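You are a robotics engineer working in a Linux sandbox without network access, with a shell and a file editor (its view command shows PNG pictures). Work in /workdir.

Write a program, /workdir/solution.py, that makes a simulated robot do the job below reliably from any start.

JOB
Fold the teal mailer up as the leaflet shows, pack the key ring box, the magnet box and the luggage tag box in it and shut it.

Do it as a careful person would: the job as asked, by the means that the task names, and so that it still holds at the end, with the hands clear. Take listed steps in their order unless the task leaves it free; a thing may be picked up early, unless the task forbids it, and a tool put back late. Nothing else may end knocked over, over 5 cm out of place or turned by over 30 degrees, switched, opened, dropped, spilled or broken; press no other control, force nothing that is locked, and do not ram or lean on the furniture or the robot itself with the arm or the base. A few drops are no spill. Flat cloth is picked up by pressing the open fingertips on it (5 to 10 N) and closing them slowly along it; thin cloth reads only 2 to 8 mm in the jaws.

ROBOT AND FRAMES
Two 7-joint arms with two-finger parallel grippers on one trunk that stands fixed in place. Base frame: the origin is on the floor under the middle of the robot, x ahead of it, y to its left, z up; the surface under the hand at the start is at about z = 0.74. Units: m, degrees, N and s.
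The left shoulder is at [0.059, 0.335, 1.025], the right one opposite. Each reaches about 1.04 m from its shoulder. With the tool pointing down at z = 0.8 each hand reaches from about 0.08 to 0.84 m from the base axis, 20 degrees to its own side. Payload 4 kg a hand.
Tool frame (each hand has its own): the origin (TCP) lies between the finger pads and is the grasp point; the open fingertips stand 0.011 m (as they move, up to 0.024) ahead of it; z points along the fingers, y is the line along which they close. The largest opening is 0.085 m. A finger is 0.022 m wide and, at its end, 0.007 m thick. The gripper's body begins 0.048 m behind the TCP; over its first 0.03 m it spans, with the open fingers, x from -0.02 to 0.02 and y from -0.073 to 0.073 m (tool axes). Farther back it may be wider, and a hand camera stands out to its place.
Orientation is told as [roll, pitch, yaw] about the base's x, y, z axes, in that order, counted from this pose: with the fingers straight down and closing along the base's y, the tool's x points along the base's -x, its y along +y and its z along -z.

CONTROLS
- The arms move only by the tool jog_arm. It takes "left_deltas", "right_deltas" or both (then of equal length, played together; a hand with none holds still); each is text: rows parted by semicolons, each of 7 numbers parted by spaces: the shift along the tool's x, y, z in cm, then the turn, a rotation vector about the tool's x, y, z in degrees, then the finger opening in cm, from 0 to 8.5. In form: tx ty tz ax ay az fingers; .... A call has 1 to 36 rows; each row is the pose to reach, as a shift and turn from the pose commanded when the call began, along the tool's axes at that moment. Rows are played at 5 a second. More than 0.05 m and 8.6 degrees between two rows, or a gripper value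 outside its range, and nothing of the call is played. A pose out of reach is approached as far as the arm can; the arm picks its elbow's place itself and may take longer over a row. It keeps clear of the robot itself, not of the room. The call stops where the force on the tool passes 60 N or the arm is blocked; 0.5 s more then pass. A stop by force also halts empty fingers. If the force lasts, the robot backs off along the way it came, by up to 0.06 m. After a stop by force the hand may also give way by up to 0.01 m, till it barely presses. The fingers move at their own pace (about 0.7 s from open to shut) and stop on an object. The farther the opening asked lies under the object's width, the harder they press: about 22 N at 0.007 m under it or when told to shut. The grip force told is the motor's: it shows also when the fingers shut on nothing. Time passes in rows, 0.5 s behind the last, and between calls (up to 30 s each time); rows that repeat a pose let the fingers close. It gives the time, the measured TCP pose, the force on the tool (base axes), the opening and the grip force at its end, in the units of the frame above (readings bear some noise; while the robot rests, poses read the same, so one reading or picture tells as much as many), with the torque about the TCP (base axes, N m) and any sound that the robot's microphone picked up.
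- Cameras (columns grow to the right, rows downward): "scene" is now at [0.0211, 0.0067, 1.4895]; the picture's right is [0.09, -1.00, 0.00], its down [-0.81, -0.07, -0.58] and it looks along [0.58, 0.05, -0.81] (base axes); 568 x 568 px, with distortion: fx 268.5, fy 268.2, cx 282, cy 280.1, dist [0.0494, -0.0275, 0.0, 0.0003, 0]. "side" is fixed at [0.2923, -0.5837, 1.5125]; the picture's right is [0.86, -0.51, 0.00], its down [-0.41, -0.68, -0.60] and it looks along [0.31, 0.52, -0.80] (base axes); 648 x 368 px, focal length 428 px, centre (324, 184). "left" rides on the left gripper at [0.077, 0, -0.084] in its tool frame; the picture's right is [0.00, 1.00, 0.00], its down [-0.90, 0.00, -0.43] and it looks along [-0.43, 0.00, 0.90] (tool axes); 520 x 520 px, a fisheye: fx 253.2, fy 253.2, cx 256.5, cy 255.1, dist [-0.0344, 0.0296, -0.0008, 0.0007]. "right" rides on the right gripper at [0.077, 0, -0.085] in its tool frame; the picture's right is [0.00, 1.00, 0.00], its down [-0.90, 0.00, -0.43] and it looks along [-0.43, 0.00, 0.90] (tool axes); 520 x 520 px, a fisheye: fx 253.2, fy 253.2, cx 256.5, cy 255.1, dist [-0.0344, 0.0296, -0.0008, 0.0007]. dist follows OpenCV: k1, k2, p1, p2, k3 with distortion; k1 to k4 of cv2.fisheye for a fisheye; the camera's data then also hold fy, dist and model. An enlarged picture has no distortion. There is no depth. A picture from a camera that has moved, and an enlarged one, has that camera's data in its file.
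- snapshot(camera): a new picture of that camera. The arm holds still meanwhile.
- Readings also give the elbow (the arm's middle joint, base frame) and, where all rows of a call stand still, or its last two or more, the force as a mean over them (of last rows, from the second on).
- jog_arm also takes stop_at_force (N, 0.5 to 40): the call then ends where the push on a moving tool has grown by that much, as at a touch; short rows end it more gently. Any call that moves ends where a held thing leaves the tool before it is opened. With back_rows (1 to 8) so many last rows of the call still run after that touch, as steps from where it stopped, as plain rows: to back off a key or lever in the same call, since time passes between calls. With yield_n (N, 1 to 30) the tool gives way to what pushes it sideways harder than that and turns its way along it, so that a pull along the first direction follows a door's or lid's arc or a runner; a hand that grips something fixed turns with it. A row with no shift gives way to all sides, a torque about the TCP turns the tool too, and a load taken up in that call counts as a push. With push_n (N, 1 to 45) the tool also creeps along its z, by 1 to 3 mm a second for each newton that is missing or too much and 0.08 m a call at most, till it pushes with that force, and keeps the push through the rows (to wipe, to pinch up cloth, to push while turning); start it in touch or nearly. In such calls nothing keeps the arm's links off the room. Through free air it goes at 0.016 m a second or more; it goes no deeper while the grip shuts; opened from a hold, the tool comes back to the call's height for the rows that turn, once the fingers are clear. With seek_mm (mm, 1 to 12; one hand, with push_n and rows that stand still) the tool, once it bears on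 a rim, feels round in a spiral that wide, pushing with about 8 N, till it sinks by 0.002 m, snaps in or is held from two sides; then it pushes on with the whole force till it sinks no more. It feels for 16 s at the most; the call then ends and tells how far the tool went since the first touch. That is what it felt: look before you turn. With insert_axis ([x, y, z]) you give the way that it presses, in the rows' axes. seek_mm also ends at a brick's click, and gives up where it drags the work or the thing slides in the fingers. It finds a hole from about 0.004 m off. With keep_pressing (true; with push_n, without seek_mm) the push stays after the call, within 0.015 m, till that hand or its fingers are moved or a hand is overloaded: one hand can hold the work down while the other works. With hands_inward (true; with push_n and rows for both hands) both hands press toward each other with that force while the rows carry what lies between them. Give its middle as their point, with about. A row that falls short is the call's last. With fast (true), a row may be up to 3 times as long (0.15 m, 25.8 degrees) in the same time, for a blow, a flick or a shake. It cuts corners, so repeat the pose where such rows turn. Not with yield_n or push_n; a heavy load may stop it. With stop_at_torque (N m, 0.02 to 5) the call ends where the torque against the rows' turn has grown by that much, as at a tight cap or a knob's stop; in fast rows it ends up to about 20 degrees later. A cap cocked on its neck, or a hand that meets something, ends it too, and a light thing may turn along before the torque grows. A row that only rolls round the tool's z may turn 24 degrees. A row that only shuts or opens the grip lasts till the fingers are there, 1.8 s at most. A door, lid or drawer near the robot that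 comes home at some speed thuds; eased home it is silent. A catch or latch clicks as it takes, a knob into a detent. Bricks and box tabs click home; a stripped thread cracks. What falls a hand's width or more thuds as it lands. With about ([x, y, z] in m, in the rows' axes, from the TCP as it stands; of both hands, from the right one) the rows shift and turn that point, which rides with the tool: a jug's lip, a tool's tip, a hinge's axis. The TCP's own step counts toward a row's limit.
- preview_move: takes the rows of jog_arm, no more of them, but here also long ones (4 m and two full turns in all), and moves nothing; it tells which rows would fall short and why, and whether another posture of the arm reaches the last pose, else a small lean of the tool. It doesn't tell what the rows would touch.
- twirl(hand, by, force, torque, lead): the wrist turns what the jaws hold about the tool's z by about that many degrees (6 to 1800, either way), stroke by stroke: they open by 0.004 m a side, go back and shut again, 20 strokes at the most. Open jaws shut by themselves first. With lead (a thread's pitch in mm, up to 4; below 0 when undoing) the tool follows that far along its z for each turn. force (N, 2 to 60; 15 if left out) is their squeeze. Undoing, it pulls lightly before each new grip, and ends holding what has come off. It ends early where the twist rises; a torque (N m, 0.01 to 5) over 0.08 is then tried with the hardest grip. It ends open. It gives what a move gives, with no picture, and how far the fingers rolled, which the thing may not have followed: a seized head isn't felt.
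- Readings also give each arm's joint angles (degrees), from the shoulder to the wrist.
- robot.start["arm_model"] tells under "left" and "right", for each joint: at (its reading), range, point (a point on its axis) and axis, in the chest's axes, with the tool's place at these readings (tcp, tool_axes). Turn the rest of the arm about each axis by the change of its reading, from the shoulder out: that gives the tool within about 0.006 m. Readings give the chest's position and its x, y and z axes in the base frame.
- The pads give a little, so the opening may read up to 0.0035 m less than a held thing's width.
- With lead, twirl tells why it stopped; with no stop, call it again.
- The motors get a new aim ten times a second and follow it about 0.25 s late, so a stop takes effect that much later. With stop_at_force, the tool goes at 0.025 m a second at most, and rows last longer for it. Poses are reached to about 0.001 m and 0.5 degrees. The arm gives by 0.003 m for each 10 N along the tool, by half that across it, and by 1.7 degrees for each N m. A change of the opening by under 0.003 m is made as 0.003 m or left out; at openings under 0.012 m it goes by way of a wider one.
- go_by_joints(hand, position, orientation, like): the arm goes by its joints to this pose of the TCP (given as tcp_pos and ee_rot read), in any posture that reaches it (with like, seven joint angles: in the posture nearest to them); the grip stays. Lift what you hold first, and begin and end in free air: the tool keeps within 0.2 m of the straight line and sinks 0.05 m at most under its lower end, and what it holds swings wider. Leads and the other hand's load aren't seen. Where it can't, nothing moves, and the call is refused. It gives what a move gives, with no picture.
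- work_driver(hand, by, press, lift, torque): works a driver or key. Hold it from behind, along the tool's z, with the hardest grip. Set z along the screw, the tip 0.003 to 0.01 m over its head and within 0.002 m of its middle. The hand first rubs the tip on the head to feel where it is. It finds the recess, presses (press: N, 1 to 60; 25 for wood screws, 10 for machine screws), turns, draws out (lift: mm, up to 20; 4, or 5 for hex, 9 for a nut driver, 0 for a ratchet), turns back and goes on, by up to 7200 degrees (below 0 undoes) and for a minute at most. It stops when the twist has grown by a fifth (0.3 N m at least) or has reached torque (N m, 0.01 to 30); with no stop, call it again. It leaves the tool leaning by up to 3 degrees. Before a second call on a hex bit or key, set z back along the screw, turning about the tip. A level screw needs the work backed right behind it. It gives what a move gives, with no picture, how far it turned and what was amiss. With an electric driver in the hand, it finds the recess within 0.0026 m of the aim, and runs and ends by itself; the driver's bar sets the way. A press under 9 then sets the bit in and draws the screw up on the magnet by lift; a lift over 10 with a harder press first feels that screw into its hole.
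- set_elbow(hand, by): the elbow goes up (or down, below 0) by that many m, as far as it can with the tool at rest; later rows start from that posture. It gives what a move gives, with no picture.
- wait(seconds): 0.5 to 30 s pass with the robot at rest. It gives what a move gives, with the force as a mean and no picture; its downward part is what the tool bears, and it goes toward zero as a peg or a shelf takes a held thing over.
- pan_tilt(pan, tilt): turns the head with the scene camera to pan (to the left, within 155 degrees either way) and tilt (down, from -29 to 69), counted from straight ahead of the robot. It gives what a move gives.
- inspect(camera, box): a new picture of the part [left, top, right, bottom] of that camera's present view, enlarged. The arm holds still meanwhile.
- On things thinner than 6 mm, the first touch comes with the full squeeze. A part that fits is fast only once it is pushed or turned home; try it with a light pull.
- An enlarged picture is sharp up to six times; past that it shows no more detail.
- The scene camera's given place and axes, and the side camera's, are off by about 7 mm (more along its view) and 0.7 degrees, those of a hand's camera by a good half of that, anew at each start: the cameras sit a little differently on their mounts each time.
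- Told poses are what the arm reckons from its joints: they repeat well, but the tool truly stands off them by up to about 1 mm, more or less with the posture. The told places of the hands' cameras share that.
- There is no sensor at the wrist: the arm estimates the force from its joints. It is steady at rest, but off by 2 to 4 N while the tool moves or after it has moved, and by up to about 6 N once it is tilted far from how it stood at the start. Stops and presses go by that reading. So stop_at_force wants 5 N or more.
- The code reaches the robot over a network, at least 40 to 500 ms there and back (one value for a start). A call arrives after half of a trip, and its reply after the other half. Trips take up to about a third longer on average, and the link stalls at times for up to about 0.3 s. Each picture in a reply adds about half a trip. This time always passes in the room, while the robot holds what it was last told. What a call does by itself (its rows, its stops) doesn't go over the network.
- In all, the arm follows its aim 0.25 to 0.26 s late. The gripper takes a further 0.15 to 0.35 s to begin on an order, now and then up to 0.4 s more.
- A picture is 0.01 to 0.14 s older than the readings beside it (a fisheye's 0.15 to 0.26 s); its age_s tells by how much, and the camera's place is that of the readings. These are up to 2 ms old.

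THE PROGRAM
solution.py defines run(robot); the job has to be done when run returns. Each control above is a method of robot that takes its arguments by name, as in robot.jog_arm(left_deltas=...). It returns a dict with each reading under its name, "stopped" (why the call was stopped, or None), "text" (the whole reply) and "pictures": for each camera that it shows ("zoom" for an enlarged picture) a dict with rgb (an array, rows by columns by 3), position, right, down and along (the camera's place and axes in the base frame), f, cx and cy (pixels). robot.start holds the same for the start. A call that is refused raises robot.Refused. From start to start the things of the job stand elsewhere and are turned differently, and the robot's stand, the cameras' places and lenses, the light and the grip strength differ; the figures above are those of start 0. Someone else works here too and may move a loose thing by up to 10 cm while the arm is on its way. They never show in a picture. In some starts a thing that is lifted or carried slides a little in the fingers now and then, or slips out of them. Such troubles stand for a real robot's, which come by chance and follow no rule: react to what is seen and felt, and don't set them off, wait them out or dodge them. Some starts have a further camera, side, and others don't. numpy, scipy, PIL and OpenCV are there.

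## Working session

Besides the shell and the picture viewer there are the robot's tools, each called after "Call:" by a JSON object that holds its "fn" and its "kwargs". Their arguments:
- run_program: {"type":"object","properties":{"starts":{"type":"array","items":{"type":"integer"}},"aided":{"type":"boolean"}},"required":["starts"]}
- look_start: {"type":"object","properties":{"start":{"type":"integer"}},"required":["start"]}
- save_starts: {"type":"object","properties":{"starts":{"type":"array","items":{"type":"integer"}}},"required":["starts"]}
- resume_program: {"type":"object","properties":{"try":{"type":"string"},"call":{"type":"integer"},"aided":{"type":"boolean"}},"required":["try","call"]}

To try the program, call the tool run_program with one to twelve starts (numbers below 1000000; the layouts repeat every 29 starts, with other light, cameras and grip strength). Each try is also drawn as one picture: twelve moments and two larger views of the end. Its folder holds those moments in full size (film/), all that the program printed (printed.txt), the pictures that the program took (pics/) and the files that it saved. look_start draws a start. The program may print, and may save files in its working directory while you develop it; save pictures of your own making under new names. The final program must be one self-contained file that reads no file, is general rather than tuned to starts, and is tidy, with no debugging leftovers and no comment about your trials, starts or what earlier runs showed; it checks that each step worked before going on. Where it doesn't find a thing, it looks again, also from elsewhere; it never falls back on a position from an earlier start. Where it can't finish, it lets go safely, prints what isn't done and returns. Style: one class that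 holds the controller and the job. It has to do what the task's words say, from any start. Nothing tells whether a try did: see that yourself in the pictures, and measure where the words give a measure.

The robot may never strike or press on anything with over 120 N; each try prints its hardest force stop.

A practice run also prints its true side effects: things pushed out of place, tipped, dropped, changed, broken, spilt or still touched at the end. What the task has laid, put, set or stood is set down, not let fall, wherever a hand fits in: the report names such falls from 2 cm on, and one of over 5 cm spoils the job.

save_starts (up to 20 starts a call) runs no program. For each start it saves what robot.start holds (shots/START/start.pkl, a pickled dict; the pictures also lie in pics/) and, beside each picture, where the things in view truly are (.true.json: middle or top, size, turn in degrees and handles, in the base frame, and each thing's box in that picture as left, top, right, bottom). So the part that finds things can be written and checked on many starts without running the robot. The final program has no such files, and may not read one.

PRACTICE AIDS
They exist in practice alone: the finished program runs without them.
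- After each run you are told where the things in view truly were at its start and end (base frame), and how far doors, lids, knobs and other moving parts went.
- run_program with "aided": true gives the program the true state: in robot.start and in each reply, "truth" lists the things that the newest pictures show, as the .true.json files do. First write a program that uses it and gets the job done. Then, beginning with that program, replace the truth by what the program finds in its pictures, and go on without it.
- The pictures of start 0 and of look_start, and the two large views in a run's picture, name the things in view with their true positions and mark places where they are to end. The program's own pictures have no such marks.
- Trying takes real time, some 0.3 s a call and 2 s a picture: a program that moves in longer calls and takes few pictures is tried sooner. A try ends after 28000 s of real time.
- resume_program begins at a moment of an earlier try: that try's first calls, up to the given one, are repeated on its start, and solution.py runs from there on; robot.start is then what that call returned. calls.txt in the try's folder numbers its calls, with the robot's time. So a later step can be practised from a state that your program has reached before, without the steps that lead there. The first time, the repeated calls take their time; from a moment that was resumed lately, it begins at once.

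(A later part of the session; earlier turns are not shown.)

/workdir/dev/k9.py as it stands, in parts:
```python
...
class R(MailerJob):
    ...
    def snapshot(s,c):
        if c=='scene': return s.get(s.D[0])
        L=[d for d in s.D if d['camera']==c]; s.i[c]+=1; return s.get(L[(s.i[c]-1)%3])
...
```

```bash
cd /workdir && ls runs/061_start25/pics | tail -50 | tr '\n' ' '; cat src/1_head.py src/5_prepare.py
```

```text
545_zoom.json 545_zoom.png 546_zoom.json 546_zoom.png 565_zoom.json 565_zoom.png 566_zoom.json 566_zoom.png 569_zoom.json 569_zoom.png 573_zoom.json 573_zoom.png 574_zoom.json 574_zoom.png 587_zoom.json 587_zoom.png 590_zoom.json 590_zoom.png 594_zoom.json 594_zoom.png 595_zoom.json 595_zoom.png 610_zoom.json 610_zoom.png 612_zoom.json 612_zoom.png 616_zoom.json 616_zoom.png 617_zoom.json 617_zoom.png 625_zoom.json 625_zoom.png 626_zoom.json 626_zoom.png 643_zoom.json 643_zoom.png 647_zoom.json 647_zoom.png 664_zoom.json 664_zoom.png 668_zoom.json 668_zoom.png 684_zoom.json 684_zoom.png 688_zoom.json 688_zoom.png 706_zoom.json 706_zoom.png 710_zoom.json 710_zoom.png """Folds the teal mailer as its leaflet shows, packs the three gift boxes and shuts it.

Lengths are in mm and angles in degrees. The mailer's frame has its origin on the table under the
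middle of the mailer's floor, X to the right, Y toward the lid and Z up. A pose is a tuple of the
TCP's place, the tool's axes (both in the base frame) and the opening of the jaws.
"""
import re
from collections import namedtuple
from contextlib import suppress

import cv2
import numpy as np
from scipy.optimize import least_squares
from scipy.spatial.transform import Rotation

TABLE = 740.0
HANDS = ('left', 'right')
OTHER = {'left': 'right', 'right': 'left'}
SIDE = {'left': -1, 'right': 1}
FINGERS_DOWN = np.diag([-1.0, 1.0, -1.0])
UP = np.array([0.0, 0.0, 1.0])
SQUARE = -90.0  # the mailer's yaw when its front faces the robot
STATION_Y = -50.0  # where across the table the mailer is folded
HOME_JOINTS = [-25, 2, -25, 100, 0, 80, 90]
FLIPPED_JOINTS = [17, 31, 18, 135, 52, -40, 45]  # the wrist bent the other way, which keeps the elbow in
PACKING_LEANS = (10, 16)
PARKING_LEANS = (0, -10, 10, -20, 20, -30, 30)
SIDE_CREASE = 98.2  # X of the side walls' creases
END_CREASE = 51.5  # Y of the back wall's crease; the front wall's lies opposite
RIM = 64.6  # height of the lid's hinge and of the side walls' tops
LID_DEPTH = 99.8
BOX_HEIGHT = 16.0
BOXES = {'key ring box': (50.0, 80.0), 'magnet box': (55.0, 80.0), 'luggage tag box': (52.0, 84.0)}

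# Each box's top: the card's colour, the bands of its picture (upper edge, colour) and the white spots in it.
LABELS = {
    'key ring box': ((110, 107, 106), [(35, (100, 76, 74)), (23, (40, 34, 38)), (5, (40, 40, 48))],
                     [(1, 2, 11), (2, 17, 4.5), (2, 24, 2.5)]),
    'magnet box': ((114, 78, 44), [(35, (130, 98, 66)), (14, (88, 54, 72)), (2, (48, 38, 56))], [(4.5, 21.5, 5.5)]),
    'luggage tag box': ((38, 65, 44), [(36.5, (62, 90, 110)), (15, (55, 80, 48)), (0, (24, 46, 28))],
                        [(5, 21.5, 5.5)]),
}
LEAST_MATCH = {'key ring box': 0.68, 'magnet box': 0.8, 'luggage tag box': 0.82}

# The flat blank: each panel's parent, a point on its crease, the crease's axis and its outline.
MIDDLE_PANELS = {
    'floor': (None, (0, 51.5), (-1, 0), [(-98.2, -51.5), (98.2, -51.5), (98.2, 51.5), (-98.2, 51.5)]),
    'front wall': ('floor', (0, -51.5), (-1, 0), [(-95, -51.5), (-95, -114.7), (-11, -114.7), (-8, -107), (0, -103.7),
                                                  (8, -107), (11, -114.7), (95, -114.7), (95, -51.5)]),
    'back wall': ('floor', (0, 51.5), (1, 0), [(-95, 51.5), (95, 51.5), (95, 114.5), (-95, 114.5)]),
    'lid': ('back wall', (0, 114.5), (1, 0), [(-87, 114.5), (87, 114.5), (87, 214.3), (-87, 214.3)]),
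    'flap': ('lid', (0, 214.3), (1, 0), [(-82, 214.3), (82, 214.3), (82, 251), (76, 264.5), (63, 270.3), (-63, 270.3),
                                         (-76, 264.5), (-82, 251)]),
}
RIGHT_PANELS = {
    'front ear': ('front wall', (95, 0), (0, -1), [(95, -112.5), (118, -110.5), (141.5, -97), (141.5, -57.5),
                                                   (138, -54), (95, -54)]),
    'back ear': ('back wall', (95, 0), (0, -1), [(95, 54), (138, 54), (141.5, 57.5), (141.5, 97), (118, 110.5),
                                                 (95, 112.5)]),
    'wing': ('lid', (87, 0), (0, -1), [(87, 117.5), (100, 120.5), (114, 129), (127, 141.5), (140, 158), (140, 188),
                                       (87, 207.5)]),
    'outer wall': ('floor', (98.2, 0), (0, -1), [(98.2, -52.5), (161.3, -52.5), (161.3, 52.5), (98.2, 52.5)]),
    'wall top': ('outer wall', (161.3, 0), (0, -1), [(161.3, -48.5), (168.1, -48.5), (168.1, 48.5), (161.3, 48.5)]),
    'inner wall': ('wall top', (168.1, 0), (0, -1), [(168.1, -48.3), (228, -45.3), (228, -11), (231, -9), (231, 9),
                                                     (228, 11), (228, 45.3), (168.1, 48.3)]),
}

# How the right hand stands while it pushes a panel round: the panel's angle, the camera's bearing, the lean to X and Y.
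EAR_POSTURES = {
    'back': [(0, 190, 52, 0), (45, 195, 54, -10), (90, 225, 46, -20), (130, 255, 30, -26), (170, 270, 20, -28)],
    'front': [(0, 170, 35, 0), (90, 190, 22, 0), (130, 230, 22, 3), (170, 262, 20, 3)],
}
WING_POSTURES = [(0, 270, 22, 0), (60, 270, 20, -8), (110, 270, 14, -12), (170, 270, 8, -16)]

# A box in the jaws: the bearing of the hand's camera, the hand's lean and the fingertips' height on the box.
Grip = namedtuple('Grip', 'name hand camera lean height')


def sin(angle):
    return np.sin(np.radians(angle))


def cos(angle):
    return np.cos(np.radians(angle))


def wrap(angle, period=360):
    return (angle + period / 2) % period - period / 2


def unit(vectors):
    return vectors / (np.linalg.norm(vectors, axis=-1, keepdims=True) + 1e-12)


def turn(x=0.0, y=0.0, z=0.0):
    """The matrix of a rotation vector."""
    return cv2.Rodrigues(np.radians([x, y, z]))[0]


def rotation_vector(matrix):
    return np.degrees(Rotation.from_matrix(matrix).as_rotvec())


class MailerJob:
    """The controller, the eyes and the steps of the job."""

    class Trouble(Exception):
        """A step did not work."""

    def __init__(self, robot):
        self.robot = robot
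        self.reading = robot.start
        self.aim = {hand: self.measured(hand) for hand in HANDS}
        self.mounts = {camera: np.zeros(6) for camera in ('scene',) + HANDS}
        self.whites = {}
        self.overview = None
        self.prints = []
        self.left_edge = 580.0
        self.place = np.array([450.0, 0.0, SQUARE])
        self.boxes = {}
        self.handled = set()
        self.packed = []
        self.loose = []
        self.carrying = None
        self.clicked = False
        self.pressing = dict.fromkeys(HANDS, False)
        self.build_model()

    # ------------------------------------------------------------------ looking and making room

    def look(self, scans=None):
        """Updates the mailer's place and its loose creases; scans gives the range of those that may be far off."""
        scans = dict(scans or {})
        self.loose += [crease for crease in scans if crease not in self.loose]
        if 'back wall' in self.loose:
            back = abs(self.folds['back wall'])
            scans = {'back wall': (back - 15 if back > 60 else -back - 9, back + 12), **scans}
        scans = {crease: np.arange(low, high + 1, 3.0) for crease, (low, high) in scans.items()}
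        before, expected = self.place.copy(), dict(self.folds)
        least = 0.6 if self.mounts['scene'].any() else 0.2  # the contour fits less well until the mount is known
        for wider in (0, 30, 180):
            if wider:
                self.place, self.folds = before.copy(), dict(expected)
                self.search(self.snapshot('scene'), before[2] + np.arange(-wider, wider + 1, 5))
            view = self.close_up(np.vstack(self.outlines()))
            for reaches in ((12, 6), (4, 2.5)):
                self.fit([view], reaches=reaches)
                for crease, angles in scans.items():
                    self.scan(view, crease, angles)
            self.fit([view], self.loose, reaches=(8, 4, 2.5))
            if self.agreement(view) > least:
                self.place[2] = SQUARE + wrap(self.place[2] - SQUARE)
                return np.linalg.norm((self.place - before)[:2]) + 2 * abs(wrap(self.place[2] - before[2]))
        self.place, self.folds = before, expected
        raise self.Trouble('the mailer is not in sight')

    def survey(self):
        """Finds the blank, the table and the boxes, and learns how the cameras sit on their mounts."""
        self.mounts = dict.fromkeys(self.mounts, np.zeros(6))
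        self.go_home(*HANDS)
        self.call('pan_tilt', pan=0, tilt=55)
        self.overview = self.snapshot('scene')
        self.search(self.overview, np.arange(0, 360, 6))
        self.fit([self.overview], reaches=(4, 2))
        self.survey_table()
        self.look()
        views = [self.close_up(np.vstack(self.outlines()))]
        middle = self.point(0, 35, 0)
        for hand in HANDS:
            for camera, height in ((10, 150), (90, 300), (170, 150)):
                place = [np.clip(middle[0], 400, self.far - 220), np.clip(middle[1], -60, 60), TABLE + height]
                self.move(hand, (np.array(place), self.upright(SIDE[hand] * camera), 85))
                self.call('wait', seconds=0.5)
                views.append(self.snapshot(hand))
            self.go_home(hand)
        if self.look() > 2:
            raise self.Trouble('the blank was moved meanwhile')
        self.fit(views, cameras=list(self.mounts), reaches=(16, 16, 8, 4, 2, 2))
        if min(self.agreement(view) for view in views) < 0.5:
            raise self.Trouble('the cameras do not agree')
        self.overview = self.snapshot('scene')
        self.survey_table()

    def find_box(self, name):
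        """Looks for a box on the table with the head camera, then from above with the hands' cameras."""
        xs, ys = np.arange(self.edge - 50, self.far + 200, 3), np.arange(-800.0, 800, 3)
        found = self.spot_box(self.snapshot('scene'), name, xs, ys)
        for hand, y in (('left', 380), ('right', -380), ('left', 100), ('right', -100)):
            if found is None:
                self.move(hand, (np.array([self.edge + 200, y, TABLE + 330]), self.upright(90 * SIDE[hand]), 85))
                self.call('wait', seconds=0.5)
                found = self.spot_box(self.snapshot(hand), name, xs, ys)
                self.go_home(hand)
        if found is None:
            raise self.Trouble(f'the {name} is not in sight')
        self.boxes[name] = found

    def grip_pose(self, box, height, camera, lean, opening):
        """The pose with the fingertips at a height on both sides of a box, leaning toward the hand's camera."""
        axes = turn(z=camera) @ turn(y=lean) @ self.upright(0)
        return np.array([*box[:2], TABLE + height]) - axes @ self.tips(opening), axes, opening

    def grip_for(self, box, leans):
        """A hand, a camera bearing and a lean with which a box can be reached, or None."""
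        hand = 'left' if box[1] > STATION_Y else 'right'
        inward, shoulder = 90 * SIDE[hand], np.array([59, -335 * SIDE[hand], 1025])
        bearings = sorted((inward + wrap(box[2] + end - inward) for end in (90, 270)), key=lambda b: abs(b - inward))
        for lean in leans:
            for camera in bearings:
                place, axes, _ = self.grip_pose(box, 4, camera, lean, 50)
                if abs(camera - inward) < 115 and 265 < np.linalg.norm(place - 310 * axes[:, 2] - shoulder) < 680:
                    return hand, camera, lean
        return None

    def pick(self, name, leans):
        """Takes a box by its long sides, after a last look from close by."""
        box, width = self.boxes[name], BOXES[name][0]
        reach = self.grip_for(box, leans)
        if reach is None:
            raise self.Trouble(f'the {name} is out of reach')
        hand, camera, lean = reach
        self.go_home(OTHER[hand])
        self.move(hand, self.grip_pose(box, 200, 90 * SIDE[hand], 0, 85), self.grip_pose(box, 70, camera, lean, 85))
        self.call('wait', seconds=0.5)
        around = np.arange(-100.0, 100, 2)
        seen = self.spot_box(self.snapshot(hand), name, box[0] + around, box[1] + around)
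        if seen is None or np.linalg.norm((seen - box)[:2]) > 25 or abs(wrap(seen[2] - box[2])) > 12:
            raise self.Trouble(f'the {name} is no longer where it was')
        self.boxes[name] = seen
        grip = Grip(name, hand, camera + wrap(seen[2] - box[2]), lean, 3 + 11 * abs(sin(lean)))
        self.move(hand, self.grip_pose(seen, 30, grip.camera, lean, width + 22))
        if self.move(hand, self.grip_pose(seen, grip.height, grip.camera, lean, width + 22), step=5, stop_at_force=12):
            self.go_home(hand)
            self.find_box(name)
            self.draw_out(name)
            raise self.Trouble(f'a finger met something at the {name}')
        self.move(hand, *[self.grip_pose(seen, grip.height, grip.camera, lean, width + 6)] * 3)
        self.carrying = grip
        self.move(hand, *[self.carried(seen, 0, grip.camera)] * 5)
        self.check_grip()
        return grip

    def carried(self, xy, height, camera):
        """The pose that has the underside of the box in the jaws at this height over the table."""
        grip, width = self.carrying, BOXES[self.carrying.name][0]
        return *self.grip_pose(xy, grip.height + height, camera, grip.lean, width)[:2], width - 6

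    def check_grip(self):
        name, hand = self.carrying[:2]
        if abs(self.measured(hand)[2] - BOXES[name][0] + 1) > 3.5:
            self.carrying = None
            raise self.Trouble(f'the {name} is not in the jaws')

    def set_down(self, xy, camera):
        """Sets the box in the jaws down on the table."""
        name, hand = self.carrying[:2]
        self.move(hand, self.carried(xy, 15, camera), step=25)
        self.check_grip()
        self.move(hand, self.carried(xy, 0, camera), step=4, stop_at_force=8)
        self.jaws(hand, BOXES[name][0] + 20)
        self.carrying = None
        self.go_home(hand)

    def in_the_way(self, xy):
        """Whether a box here would lie in the blank's path or under the hands' work."""
        rim = self.rim(self.point(0, 0, 500))[0][:, :2]
        swept = np.vstack(np.linspace(rim, rim + self.turning_place() - self.point(0, 35, 0)[:2], 8))
        return abs(xy[1] - STATION_Y) < 355 or np.min(np.linalg.norm(swept - xy, axis=1)) < 65

    def parking_place(self, name):
        """A bare place near a box that is out of the way and easy to reach."""
        box = self.boxes[name]
        others = [place for other, place in self.boxes.items() if other != name and other not in self.packed]
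        side = np.sign(box[1] - STATION_Y)
        spots = [np.array([x, STATION_Y + side * y, 0]) for x in np.arange(self.edge + 70, self.far - 70, 15)
                 for y in range(365, 520, 15)]
        for spot in sorted(spots, key=lambda spot: np.linalg.norm((spot - box)[:2]) + 2 * max(400 - spot[0], 0)):
            if (spot[1] < self.left_edge - 110 and self.grip_for(spot, PACKING_LEANS) and not self.in_the_way(spot[:2])
                    and all(np.linalg.norm((spot - other)[:2]) > 115 for other in others)):
                return spot
        raise self.Trouble(f'there is no room for the {name}')

    def drag_box(self, hand, start, goal, lean):
        """Slides a box under the shut fingertips, with the hand leaning toward the base's x and y."""
        axes = turn(-lean[1], lean[0]) @ self.upright(180)

        def pose(xy, height):
            return np.array([*xy[:2], TABLE + height]) - axes @ self.tips(0), axes, 0

        self.move(hand, pose(start, 230), pose(start, 66))
        self.touch(hand, pose(start, 6), 6)
        self.press(hand, 10, [self.aim[hand]] * 10)
        self.press(hand, 10, [pose(goal, self.tips_now(hand)[2])], step=4)
        self.go_home(hand, OTHER[hand])

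    def draw_out(self, name):
        """Slides a box that the jaws cannot get at to a parking place."""
        box = self.boxes[name]
        hand = 'left' if box[1] > STATION_Y else 'right'
        forward, outward = np.clip([(420 - box[0]) / 6, (320 - abs(box[1] - STATION_Y)) / 10], -15, [30, 12])
        self.drag_box(hand, box, self.parking_place(name), (forward, -SIDE[hand] * outward))
        self.find_box(name)

    def park(self, name):
        """Sets a box aside if it is in the way or cannot be packed from where it lies."""
        self.find_box(name)
        if not self.grip_for(self.boxes[name], PARKING_LEANS):
            self.draw_out(name)
        if not self.in_the_way(self.boxes[name][:2]) and self.grip_for(self.boxes[name], PACKING_LEANS):
            return
        spot = self.parking_place(name)
        grip = self.pick(name, PARKING_LEANS)
        inward = 90 * SIDE[grip.hand]
        self.move(grip.hand, self.carried(self.boxes[name], 25, grip.camera), self.carried(spot, 25, inward), step=25)
        self.set_down(spot, inward)
        self.boxes[name] = spot

    def turning_place(self):
        return np.array([min(self.far - 255, 550), STATION_Y])

    def hold(self, hand, pose_at, force, top=3, hover=110, leeway=6):
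        """Presses down on the right spot of the mailer; pose_at gives the hand's pose for a fingertip height."""
        for _ in range(6):
            if self.pressing[hand]:
                self.look()
                miss = np.linalg.norm((self.measured(hand)[0] - pose_at(top)[0])[:2])
                if miss < leeway and self.reading[hand + '_wrist_force'][2] > force / 2:
                    return
                self.rise(hand, 40)
            self.move(hand, pose_at(hover))
            if self.look() < 8:
                self.move(hand, pose_at(top + 9))
                self.touch(hand, pose_at(top - 8))
                self.press(hand, force)
        raise self.Trouble(f'the {hand} hand does not get hold of the mailer')

    def shift_blank(self, goal):
        """Drags the blank under one pressing hand until its middle lies at the goal."""
        hand = 'left' if self.point(0, 35, 0)[1] > STATION_Y else 'right'
        self.hold(hand, lambda z: self.tips_at((0, 35, z), self.upright(90 * SIDE[hand] - self.place[2]), 60), 15)
        for _ in range(4):
            shift = np.r_[goal - self.point(0, 35, 0)[:2], 0]
            if np.linalg.norm(shift) < 4 or np.linalg.norm(self.tips_now(hand)[:2] - [0, 35]) > 45:
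                break
            place, axes, opening = self.aim[hand]
            self.press(hand, 15, [(place + shift, axes, opening)], step=8)
            self.place = self.place + 0.85 * shift
            self.look()
        self.go_home(hand)

    def turn_blank(self, swing):
        """Turns the blank about its middle between the pressing fingertips of both hands."""
        for hand in HANDS:
            def pose_at(z):
                bearing = -swing / 2 - self.place[2]
                return self.tips_at(turn(z=bearing) @ [0, -115 * SIDE[hand], z] + [0, 35, 0], self.upright(bearing))
            self.hold(hand, pose_at, 15)
        middle = (self.aim['left'][0] + self.aim['right'][0]) / 2
        turns = [turn(z=angle) for angle in np.linspace(0, swing, int(abs(swing) / 3) + 3)[1:]]
        rows = {hand: [(middle + by @ (place - middle), by @ axes, 0) for by in turns]
                for hand, (place, axes, _) in self.aim.items()}
        self.call('jog_arm', push_n=15, **{hand + '_deltas': self.deltas(hand, rows[hand]) for hand in HANDS})
        origin = middle + turn(z=0.8 * swing) @ (self.point(0, 0, 0) - middle)
        self.place = np.r_[origin[:2], self.place[2] + 0.8 * swing]
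        for hand in HANDS:
            self.aim[hand] = (*self.measured(hand)[:2], 0)
            self.pressing[hand] = True
        for hand in HANDS:
            self.rise(hand, 60)
        for hand in HANDS:
            place, axes, _ = self.aim[hand]
            self.move(hand, (place + [0, -150 * SIDE[hand], 150], axes, 0))
            self.go_home(hand)

    def slide_blank(self):
        """Turns the blank to face the robot and slides it to where the hands reach all round it."""
        x = self.edge + 140 if self.edge + 140 <= 440 else min(self.edge + 95, 440)
        for _ in range(12):
            self.look()
            swing = SQUARE - self.place[2]
            goal = self.turning_place() if abs(swing) > 3 else np.array([x + 35, STATION_Y])
            if np.linalg.norm(self.point(0, 35, 0)[:2] - goal) > (20 if abs(swing) > 3 else 6):
                self.shift_blank(goal)
            elif abs(swing) > 3:
                self.turn_blank(np.clip(1.2 * swing, -92, 92))
            else:
                return
        raise self.Trouble('the blank does not follow the hands')
```

```bash
cd /workdir && awk 'NR>=515 && NR<=572' runs/061_start25/calls.txt | cut -c1-100 | tr '\n' ';'; ls runs/061_start25/pics/*.png | tail -32 | xargs -n1 basename | tr '\n' ' '; python3 - <<'E'
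import glob,cv2,numpy as np
fs=sorted(glob.glob('runs/061_start25/pics/*.png'))[-32:]
ims=[]
for f in fs[:24]:
    im=cv2.resize(cv2.imread(f),(300,300)); cv2.putText(im,f.split('/')[-1],(5,20),0,0.6,(0,0,255),2); ims.append(im)
cv2.imwrite('m.png',np.vstack([np.hstack(ims[i:i+6]) for i in range(0,24,6)]))
E
```

```text
515 1133.5 s jog_arm;516 1133.7 s inspect;517 1135.1 s jog_arm;518 1137.2 s jog_arm;519 1139.5 s jog_arm;520 1139.7 s inspect;521 1140.2 s inspect;522 1144.1 s jog_arm;523 1146.1 s jog_arm;524 1152.9 s jog_arm;525 1159.7 s wait;526 1163.4 s jog_arm;527 1168.7 s jog_arm;528 1169.7 s go_by_joints;529 1171.8 s go_by_joints;530 1172.9 s jog_arm;531 1174.5 s jog_arm;532 1176.9 s go_by_joints;533 1177.2 s inspect;534 1180.0 s jog_arm;535 1181.1 s jog_arm;536 1181.4 s inspect;537 1183.5 s jog_arm;538 1185.8 s jog_arm;539 1188.1 s jog_arm;540 1188.4 s inspect;541 1188.9 s inspect;542 1192.9 s jog_arm;543 1194.9 s jog_arm;544 1203.8 s jog_arm;545 1204.7 s jog_arm;546 1211.4 s wait;547 1215.1 s jog_arm;548 1224.7 s jog_arm;549 1235.6 s go_by_joints;550 1237.5 s jog_arm;551 1239.2 s jog_arm;552 1241.4 s go_by_joints;553 1243.9 s jog_arm;554 1245.7 s jog_arm;555 1246.0 s inspect;556 1248.0 s jog_arm;557 1248.2 s inspect;558 1249.8 s jog_arm;559 1252.0 s jog_arm;560 1253.8 s jog_arm;561 1254.0 s inspect;562 1254.5 s inspect;563 1260.8 s jog_arm;564 1262.7 s jog_arm;565 1269.3 s jog_arm;566 1276.0 s wait;567 1279.8 s jog_arm;568 1285.0 s jog_arm;569 1287.1 s go_by_joints;570 1287.3 s inspect;571 1288.1 s inspect;572 1292.1 s jog_arm;508_left.png 516_zoom.png 517_left.png 525_left.png 529_zoom.png 530_zoom.png 544_zoom.png 545_zoom.png 546_zoom.png 565_zoom.png 566_zoom.png 569_zoom.png 573_zoom.png 574_zoom.png 587_zoom.png 590_zoom.png 594_zoom.png 595_zoom.png 610_zoom.png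 612_zoom.png 616_zoom.png 617_zoom.png 625_zoom.png 626_zoom.png 643_zoom.png 647_zoom.png 664_zoom.png 668_zoom.png 684_zoom.png 688_zoom.png 706_zoom.png 710_zoom.png 
```

View /workdir/m.png

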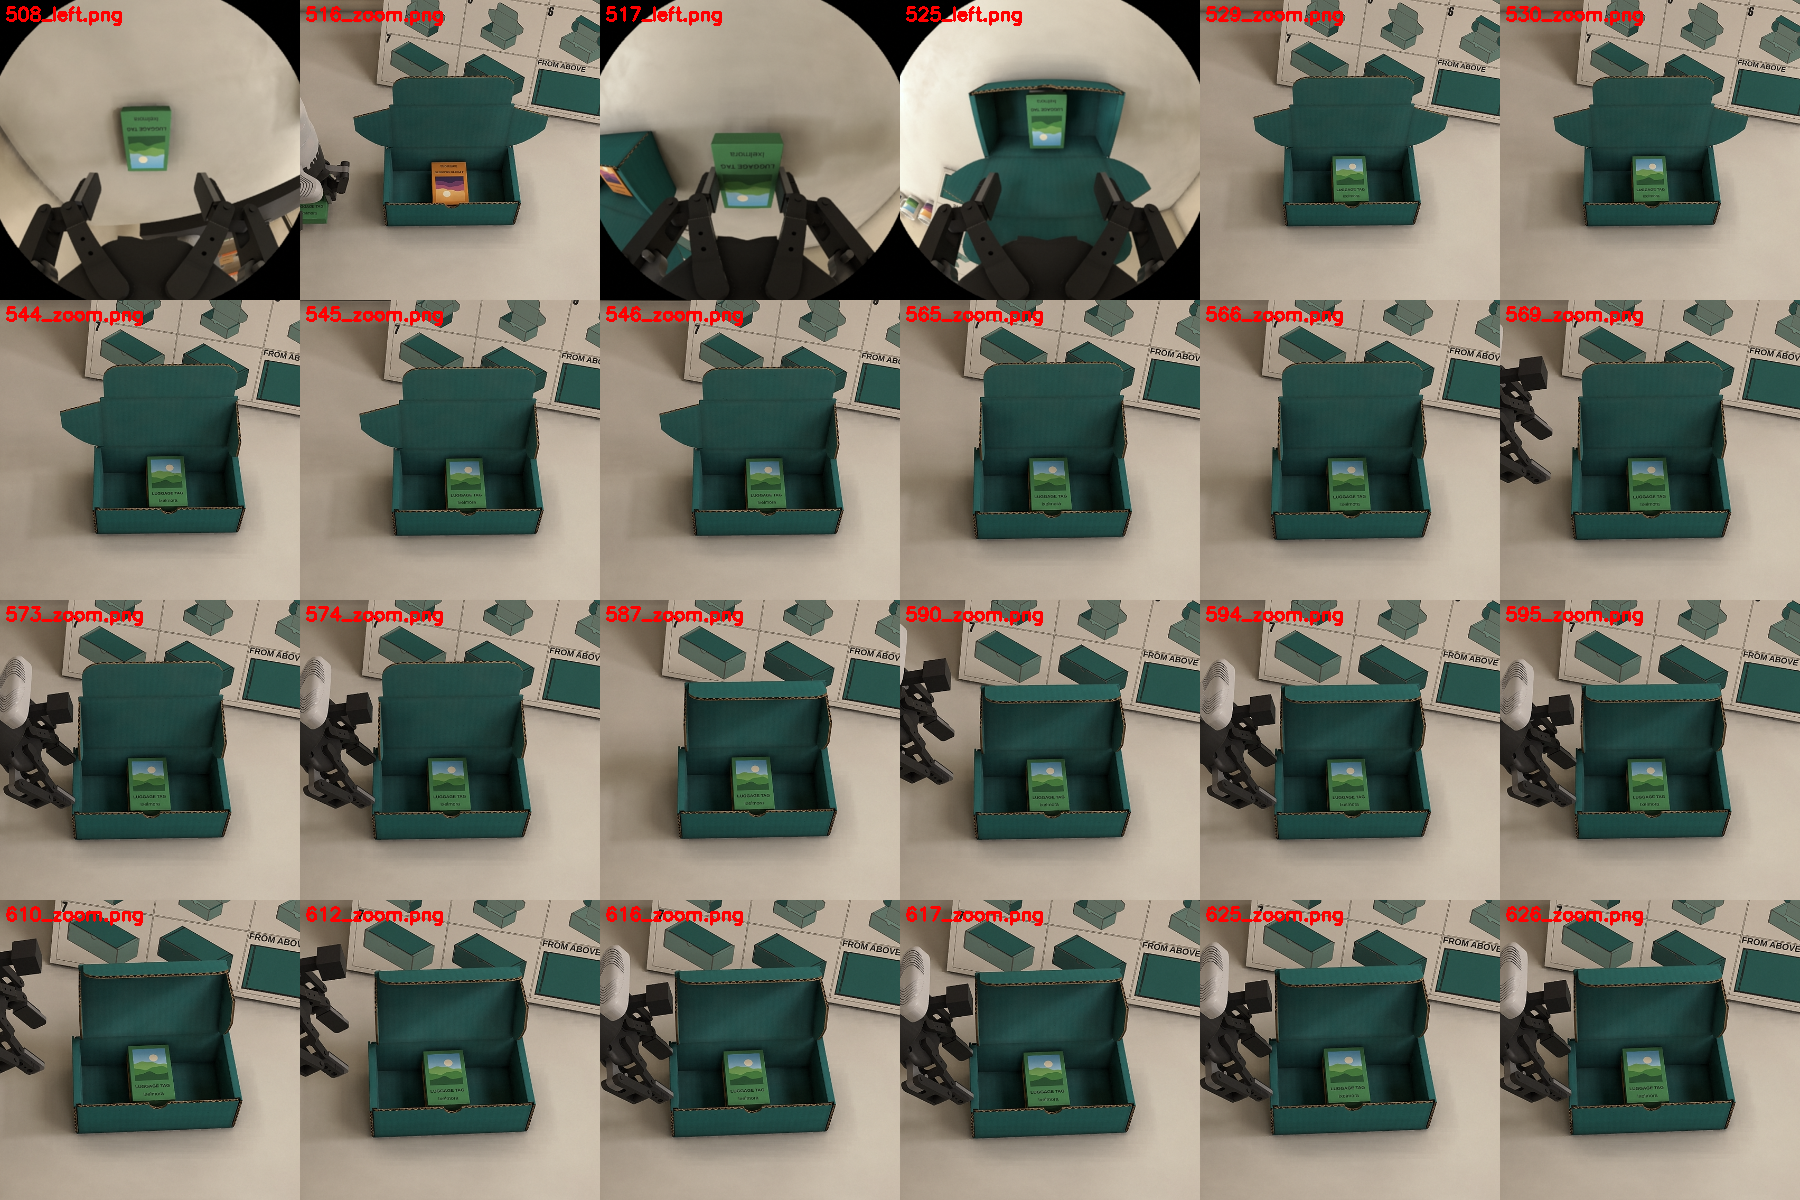

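```bash
cd /workdir && cat > solution.py <<'E'
import numpy as np, cv2
def run(robot):
    s=robot.start
    for k,v in s.items():
        if k not in ('pictures','arm_model','truth','text'): print(k,v)
    print(s.get('text'))
    r=robot.snapshot(camera='scene')
    r=robot.inspect(camera='scene',box=[200,170,400,370])
    r=robot.snapshot(camera='right')
    r=robot.snapshot(camera='left')
E
cat dev/aid.py | head -120; cat mk.py
```

```text
import pickle as _pk, time as _time, traceback as _tb, base64 as _b64
np.set_printoptions(suppress=True, linewidth=250, precision=1)
KEEP = ('mounts', 'whites', 'prints', 'place', 'boxes', 'packed', 'loose', 'handled', 'carrying', 'clicked', 'pressing', 'folds', 'aim', 'edge', 'far', 'left_edge', 'grip', 'rolled', 'stiff')
_print = print
def short(n): return ''.join(w[0] for w in n.split())
class Counter:
    def __init__(s, robot, job): s.r = robot; s.job = job; s.start = robot.start; s.Refused = robot.Refused
    def __getattr__(s, k):
        def f(**a):
            j = s.job; j.n += 1; r = getattr(s.r, k)(**a)
            if r.get('truth'):
                for t in r['truth']: j.T[t['name'].replace('teal mailer ', '').replace('tuck ', '').replace('lid wing', 'wing')] = dict(t, n=j.n)
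            if r.get('pictures'): j.pic = (r['pictures'], a.get('camera'))
            if k == 'set_elbow': j.log('   %d elbow %s -> %s %s' % (j.n, np.array(j.reading['left_elbow']) * 1000, np.array(r['left_elbow']) * 1000, r['stopped'] or ''), j.local(j.pose_of(r, 'left')) - j.local(j.pose_of(j.reading, 'left')))
            if 'left_elbow' in r and k in ('jog_arm', 'go_by_joints'):
                j.elbow = max(j.elbow, r['left_elbow'][1])
                for h in HANDS:
                    if h + '_deltas' in a or a.get('hand') == h:
                        j.log('   %d %s %s tip %s F %s w %.1f q %s %s %s' % (j.n, k[:3], h, j.local(j.pose_of(r, h)), np.array(r[h + '_wrist_force']), r[h + '_opening'] * 1000, np.round(r[h + '_joint angles']).astype(int), (r['stopped'] or '')[:70], r.get('heard') or ''))
                if 'out of reach' in r['text']: j.log('!! REACH', [l for l in r['text'].split('\n') if 'out of reach' in l][0][:220])
                if r.get('heard') and 'click' not in r['heard']: j.log('!! HEARD', r['heard'])
            return r
        return f
class Dev(MailerJob):
    def __init__(s, robot):
        s.T = {}; s.n = 0; s.elbow = 0; s.k = 0; s.f = open('log.txt', 'w'); s.views = []
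        super().__init__(Counter(robot, s))
        def shout(text):
            s.log('!! TROUBLE', s.n, text) if text.startswith('While') else s.log(text)
        globals()['print'] = shout
    def pose_of(s, r, h):
        R = Rotation.from_euler('xyz', r[h + '_ee_rot'], degrees=True).as_matrix() @ FINGERS_DOWN
        return 1000 * np.array(r[h + '_tcp_pos']) + R @ s.tips(min(85, 1000 * r[h + '_opening']))
    def log(s, *a): _print(*a, file=s.f, flush=True)
    def check_fold(s, crease, least):
        if s.what.startswith('shut'): s.log(' note shut', crease, s.folds[crease])
        super().check_fold(crease, least)
    def fit_box(s, view, name, middle, axes, leeway):
        r = super().fit_box(view, name, middle, axes, leeway); s.last_match = max(getattr(s, 'last_match', 0), r[2])
        if leeway[2]: s.log(' note in hand', short(name), (r[0] - middle) @ s.axes, '%.2f' % r[2])
        return r
    def find_inside(s, hand, name):
        r = super().find_inside(hand, name); s.log(' found inside', short(name), r, 'true', s.inside()[short(name)] if s.T else '')
        return r
    def state(s): 
        d = {k: getattr(s, k) for k in KEEP if hasattr(s, k)}
        d['carrying'] = None
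        if s.overview: d['overview'] = {k: v for k, v in s.overview.items() if np.size(v) < 20}
        return d
    def prepare(s, picture, camera):
        v = super().prepare(picture, camera); s.k += 1
        _pk.dump(dict(pic=dict(picture, rgb=cv2.imencode('.png', picture['rgb'])[1]), camera=camera, state=s.state(), T=s.T, step=getattr(s, 'what', ''), scans=getattr(s, 'scans', None),
                      reading={k: v for k, v in s.reading.items() if k.startswith(HANDS)}), open('view_%04d.pkl' % s.n, 'wb'))
        return v
    chunk = 0
    def play(s, hand, rows, **o):
        if not s.chunk or o: return super().play(hand, rows, **o)
        for k in range(0, len(rows), s.chunk):
            super().play(hand, rows[k:k + s.chunk]); s.tell(hand)
    def tell(s, hand):
        s.log(' @', s.n, hand[0], s.tips_now(hand).round(), 'F', np.array(s.reading['left_wrist_force']).round(), np.array(s.reading['right_wrist_force']).round(), s.true_place().round(), ' '.join('%s=%.0f' % (short(k), t['now']) for k, t in sorted(s.T.items()) if 'now' in t and abs(t['now']) > 1.4 and t['n'] == s.n))
    def true_place(s):
        m = s.T['teal mailer']; yaw = m['yaw']; c = np.array(m['centre'][:2]) * 1000
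        if all(k in s.T and s.T[k]['n'] == m['n'] for k in ('left outer wall', 'right outer wall')):
            d = np.array(s.T['right outer wall']['pivot']) - s.T['left outer wall']['pivot']; yaw = yaw + wrap(np.degrees(np.arctan2(d[1], d[0])) - yaw) / 2
        return np.r_[c, SQUARE + wrap(yaw - SQUARE)]
    def true_folds(s): return {k: t['now'] for k, t in s.T.items() if 'now' in t}
    def angles(s): return ' '.join('%s=%.0f' % (short(k), v) for k, v in sorted(s.true_folds().items()) if abs(v) > 1.4)
    def agreement(s, view): s.q = super().agreement(view); return s.q
    def look(s, scans=None):
        s.scans = scans or {}; before = s.place.copy(); fail = None; n0 = s.n
        try: moved = super().look(scans)
        except s.Trouble as e: fail = e
        s.scans = None
        if 'teal mailer' not in s.T:
            if fail: raise fail
            return moved
        tp, tf = s.true_place(), s.true_folds(); e = s.place - tp; e[2] = wrap(e[2])
        errs = {c: (round(s.folds[c]), round(tf[c])) for c in s.loose if c in tf and s.T[c]['n'] == s.n}
        if 'back wall' in errs and s.T['teal mailer']['tilt'] > 8: tf['back wall'] *= -1; errs['back wall'] = (errs['back wall'][0], round(tf['back wall'])); tp[:2] -= 51.5 * (1 - cos(tf['back wall'])) * s.axes[:2, 1]; e = s.place - tp
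        errs = {c: v for c, v in errs.items() if c in (scans or {}) or abs(v[0] - v[1]) > 4}
        calibrated = s.mounts['scene'].any()
        bad = fail or (calibrated and (np.linalg.norm(e[:2]) > 3.5 or abs(e[2]) > 1.5)) or any(abs(a - b) > 6 for c, (a, b) in errs.items() if c in (scans or {}))
        s.log('!! VISION' if bad else ' look', s.n, 'x%d' % (s.n - n0), tp, 'err', e, 'q %.2f' % s.q, {short(c): v for c, v in errs.items()}, 'tilt', s.T['teal mailer']['tilt'], '|', s.angles())
        if bad and TRUST:
            s.place = tp; s.folds.update({c: tf[c] for c in errs})
            return np.linalg.norm((tp - before)[:2]) + 2 * abs(wrap(tp[2] - before[2]))
        if fail: raise fail
        return moved
    def spot_box(s, view, name, *a, **k):
        s.last_match = 0; b = super().spot_box(view, name, *a, **k)
        if name in s.T:
            t = s.T[name]; tp = np.r_[np.array(t['centre'][:2]) * 1000, t['yaw']]
            s.log(' box' if b is not None and np.linalg.norm((b - tp)[:2]) < 5 else '!! BOX', s.n, short(name), view['camera'], tp, 'z', t['centre'][2], 'tilt', t['tilt'], 'err', None if b is None else wrap(b - tp), 'm %.2f' % getattr(s, 'last_match', 0))
        return b
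    def inside(s):
        tp = s.true_place()
        return {short(n): np.r_[(turn(z=-tp[2]) @ (np.array(s.T[n]['centre']) * 1000 - [*tp[:2], TABLE])), wrap(s.T[n]['yaw'] - tp[2], 180), s.T[n]['tilt']].round().astype(int).tolist() for n in BOXES if n in s.T}
    def run(s):
        steps = list(s.steps()); first = 0
        if STATE:
            st = _pk.loads(_b64.b64decode(STATE)); first, s.n = st.pop('index'), st.pop('n'); s.__dict__.update(st)
            s.packed = list(s.packed)
            s.overview['teal'] = np.zeros((568, 568))
        t0 = _time.time()
        for index, step in list(enumerate(steps))[first:]:
            s.what = step[0]
            if STOP and s.what.startswith(STOP): break
            _pk.dump(dict(s.state(), index=index, n=s.n), open('state_%02d.pkl' % index, 'wb')); s.log('== %d %s (call %d)' % (index, s.what, s.n)); s.elbow = 0
            try:
                if not s.insist(*step): s.log('!! GAVE UP', s.what); _print('gave up', index); s.insist('let go', s.let_go); break
            except Exception: s.log('!! CRASH', _tb.format_exc()); _print(_tb.format_exc().strip().split('\n')[-1][:200]); break
            if index == 0: s.log(' table', s.edge, s.far, s.left_edge, s.mounts)
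            if 1000 * s.elbow > s.left_edge - 95: s.log('!! ELBOW', s.elbow, 'wall', s.left_edge)
            if 'box' in s.what and s.packed and s.T: s.log(' inside', s.inside())
        if s.T: s.log('END', s.angles(), s.inside(), 'sim %.0f s' % s.reading['t'], 'real %.0f' % (_time.time() - t0), 'calls', s.n)
def run(robot):
    Dev(robot).run()
import sys,glob,base64,pickle
src=''.join(open(f).read() for f in sorted(glob.glob('/workdir/src/[0-9]_*.py')))
a=dict(x.split('=') for x in sys.argv[1:] if '=' in x)
if 'final' not in sys.argv:
    st=None
    if 'run' in a:
        raw=open(sorted(glob.glob('/workdir/runs/%s*'%a['run']))[0]+'/state_%02d.pkl'%int(a['step']),'rb').read(); st=base64.b64encode(raw).decode(); print('resume call',pickle.loads(raw)['n'])
    src+='\nTRUST=%s\nSTOP=%r\nSTATE=%r\n'%(a.get('trust','1'),a.get('stop'),st)+open('/workdir/dev/aid.py').read()
    if 'extra' in a: src+=open(a['extra']).read()
compile(src,'solution.py','exec'); open('/workdir/solution.py','w').write(src)
```

Call:
{"fn": "resume_program", "kwargs": {"try": "061_start25", "call": 573, "aided": true}}

```text
start 25: the program ran to its end; ended at 1290 s after 4 calls; force stops 0; side effects: gift mailer flap is still touched; gift mailer left side is still touched; gift mailer left roll is still touched; picture: runs/062_start25/film.png
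truly, at the start (base frame, m): teal mailer middle [0.337, 0.0, 0.741], turned -97.0 degrees; key ring box middle [0.573, 0.168, 0.748], turned -6.0 degrees; teal mailer inside top [0.341, -0.001, 0.743], turned -97.0 degrees; magnet box middle [0.389, -0.388, 0.748], turned 44.0 degrees; luggage tag box middle [0.48, 0.339, 0.748], turned 74.0 degrees; teal mailer right back ear middle [0.404, -0.127, 0.741], turned to 0.0 degrees (shut 90.0, open 0.0); teal mailer right lid wing middle [0.487, -0.129, 0.741], turned to 0.0 degrees (shut 90.0, open 0.0); teal mailer left inner wall middle [0.36, 0.197, 0.741], turned to -0.0 degrees (shut 90.0, open 0.0); teal mailer back wall middle [0.419, -0.01, 0.741], turned to -0.0 degrees (shut 90.0, open 0.0); teal mailer lid middle [0.5, -0.02, 0.741], turned to -0.0 degrees (shut 90.0, open 0.0); teal mailer right outer wall middle [0.321, -0.129, 0.741], turned to -0.0 degrees (shut 90.0, open 0.0); teal mailer right wall top middle [0.317, -0.164, 0.741], turned to -0.0 degrees (shut 90.0, open 0.0); teal mailer left wall top middle [0.356, 0.163, 0.741], turned to -0.0 degrees (shut 90.0, open 0.0); teal mailer right inner wall middle [0.313, -0.198, 0.741], turned to -0.0 degrees (shut 90.0, open 0.0); teal mailer left back ear middle [0.431, 0.107, 0.741], turned to 0.0 degrees (shut 90.0, open 0.0); teal mailer tuck flap middle [0.577, -0.029, 0.741], turned to -0.0 degrees (shut 90.0, open 0.0)
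truly, at the end (base frame, m): teal mailer middle [0.504, -0.06, 0.741], turned -86.0 degrees; key ring box middle [0.504, -0.06, 0.751], turned -85.0 degrees; teal mailer inside top [0.508, -0.06, 0.743], turned -86.0 degrees; magnet box middle [0.507, -0.06, 0.767], turned 95.0 degrees; luggage tag box middle [0.502, -0.061, 0.783], turned -86.0 degrees; teal mailer left wall top middle [0.497, 0.034, 0.804], turned to 93.8 degrees (shut 90.0, open 0.0); teal mailer left outer wall middle [0.496, 0.037, 0.773], turned to 90.4 degrees (shut 90.0, open 0.0); teal mailer left inner wall middle [0.497, 0.03, 0.773], turned to 85.5 degrees (shut 90.0, open 0.0); teal mailer left back ear middle [0.525, 0.036, 0.771], turned to 90.0 degrees (shut 90.0, open 0.0); teal mailer left lid wing middle [0.535, 0.029, 0.858], turned to 90.0 degrees (shut 90.0, open 0.0); teal mailer tuck flap middle [0.549, -0.057, 0.889], turned to 129.6 degrees (shut 90.0, open 0.0); teal mailer left front ear middle [0.468, 0.032, 0.772], turned to 90.0 degrees (shut 90.0, open 0.0); teal mailer right lid wing middle [0.548, -0.145, 0.858], turned to 88.9 degrees (shut 90.0, open 0.0); teal mailer lid middle [0.564, -0.056, 0.854], turned to -10.9 degrees (shut 90.0, open 0.0); teal mailer right wall top middle [0.511, -0.155, 0.804], turned to 94.3 degrees (shut 90.0, open 0.0); teal mailer back wall middle [0.555, -0.056, 0.773], turned to 90.3 degrees (shut 90.0, open 0.0)
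truly, parts that move: teal mailer right back ear turns from 90 (shut) to 0 (open) degrees: 0 at the start, -54 to 147.9 on the way, 89.5 at the end; teal mailer right lid wing turns from 90 (shut) to 0 (open) degrees: 0 at the start, 0 to 151.1 on the way, 88.9 at the end; teal mailer left inner wall turns from 90 (shut) to 0 (open) degrees: -0 at the start, -0.1 to 109.4 on the way, 85.5 at the end; teal mailer back wall turns from 90 (shut) to 0 (open) degrees: -0 at the start, -0 to 155.1 on the way, 90.3 at the end; teal mailer lid turns from 90 (shut) to 0 (open) degrees: -0 at the start, -40.5 to 8.8 on the way, -10.9 at the end; teal mailer right outer wall turns from 90 (shut) to 0 (open) degrees: -0 at the start, -0 to 90.4 on the way, 89.6 at the end; teal mailer right wall top turns from 90 (shut) to 0 (open) degrees: -0 at the start, -0 to 94.4 on the way, 94.3 at the end; teal mailer left wall top turns from 90 (shut) to 0 (open) degrees: -0 at the start, -0.6 to 98.2 on the way, 93.8 at the end
stopped None
t 1288.8
left_tcp_pos [0.5005, 0.0486, 0.8189]
left_ee_rot [-0.5, 35.5, 92.0]
left_wrist_force [-2.0, 4.0, 25.5]
left_still pressing with 25
left_ft_torque [-0.29, -0.13, -0.21]
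left_opening 0.0615
left_finger_force 7.8
left_joint angles [-8.9, 47.5, -33.9, 106.0, -25.1, 23.2, 97.0]
left_elbow [0.363, 0.3839, 1.311]
right_tcp_pos [0.5072, -0.0927, 0.8999]
right_ee_rot [10.1, -0.1, -87.4]
right_wrist_force [0.5, -0.6, 4.6]
right_ft_torque [0.0, 0.03, -0.02]
right_opening 0.0451
right_finger_force 1.3
right_joint angles [15.1, 31.7, -23.4, 96.6, 23.9, 47.6, 42.9]
right_elbow [0.2729, -0.279, 1.3838]
right joints allow a turn about the tool's z of [290.0, -160.0]
chest position [-0.0004, 0.0002, 1.0251]
chest axes [[1.0, 0.0, 0.0005], [0.0, 1.0, -0.0001], [-0.0005, 0.0001, 1.0]]
head pan, tilt [0.0, 55.1]
t: 1288.8
left_tcp_pos: [0.5005, 0.0486, 0.8189]
left_ee_rot: [-0.5, 35.5, 92.0]
left_wrist_force: [-2.0, 4.0, 25.5]
left_still pressing with: 25
left_ft_torque: [-0.29, -0.13, -0.21]
left_opening: 0.0615
left_finger_force: 7.8
left_joint angles: [-8.9, 47.5, -33.9, 106.0, -25.1, 23.2, 97.0]
left_elbow: [0.363, 0.3839, 1.311]
right_tcp_pos: [0.5072, -0.0927, 0.8999]
right_ee_rot: [10.1, -0.1, -87.4]
right_wrist_force: [0.5, -0.6, 4.6]
right_ft_torque: [0.0, 0.03, -0.02]
right_opening: 0.0451
right_finger_force: 1.3
right_joint angles: [15.1, 31.7, -23.4, 96.6, 23.9, 47.6, 42.9]
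right_elbow: [0.2729, -0.279, 1.3838]
right joints allow a turn about the tool's z of: [290.0, -160.0]
chest position: [-0.0004, 0.0002, 1.0251]
chest axes: [[1.0, 0.0, 0.0005], [0.0, 1.0, -0.0001], [-0.0005, 0.0001, 1.0]]
head pan, tilt: [0.0, 55.1]
```

```bash
cd /workdir && cp final_v1.py solution.py && ls runs/062_start25/pics | tail -10 && python3 - <<'E'
import glob,cv2,numpy as np
fs=sorted(glob.glob('runs/062_start25/pics/*.png'))[-4:]
ims=[]
for f in fs:
    im=cv2.resize(cv2.imread(f),(700,700)); cv2.putText(im,f.split('/')[-1],(5,20),0,0.6,(0,0,255),2); ims.append(im)
cv2.imwrite('m.png',np.vstack([np.hstack(ims[i:i+2]) for i in range(0,4,2)]))
E
```

```text
636_scene.json
636_scene.png
637_zoom.json
637_zoom.png
638_right.json
638_right.png
639_left.json
639_left.png
```

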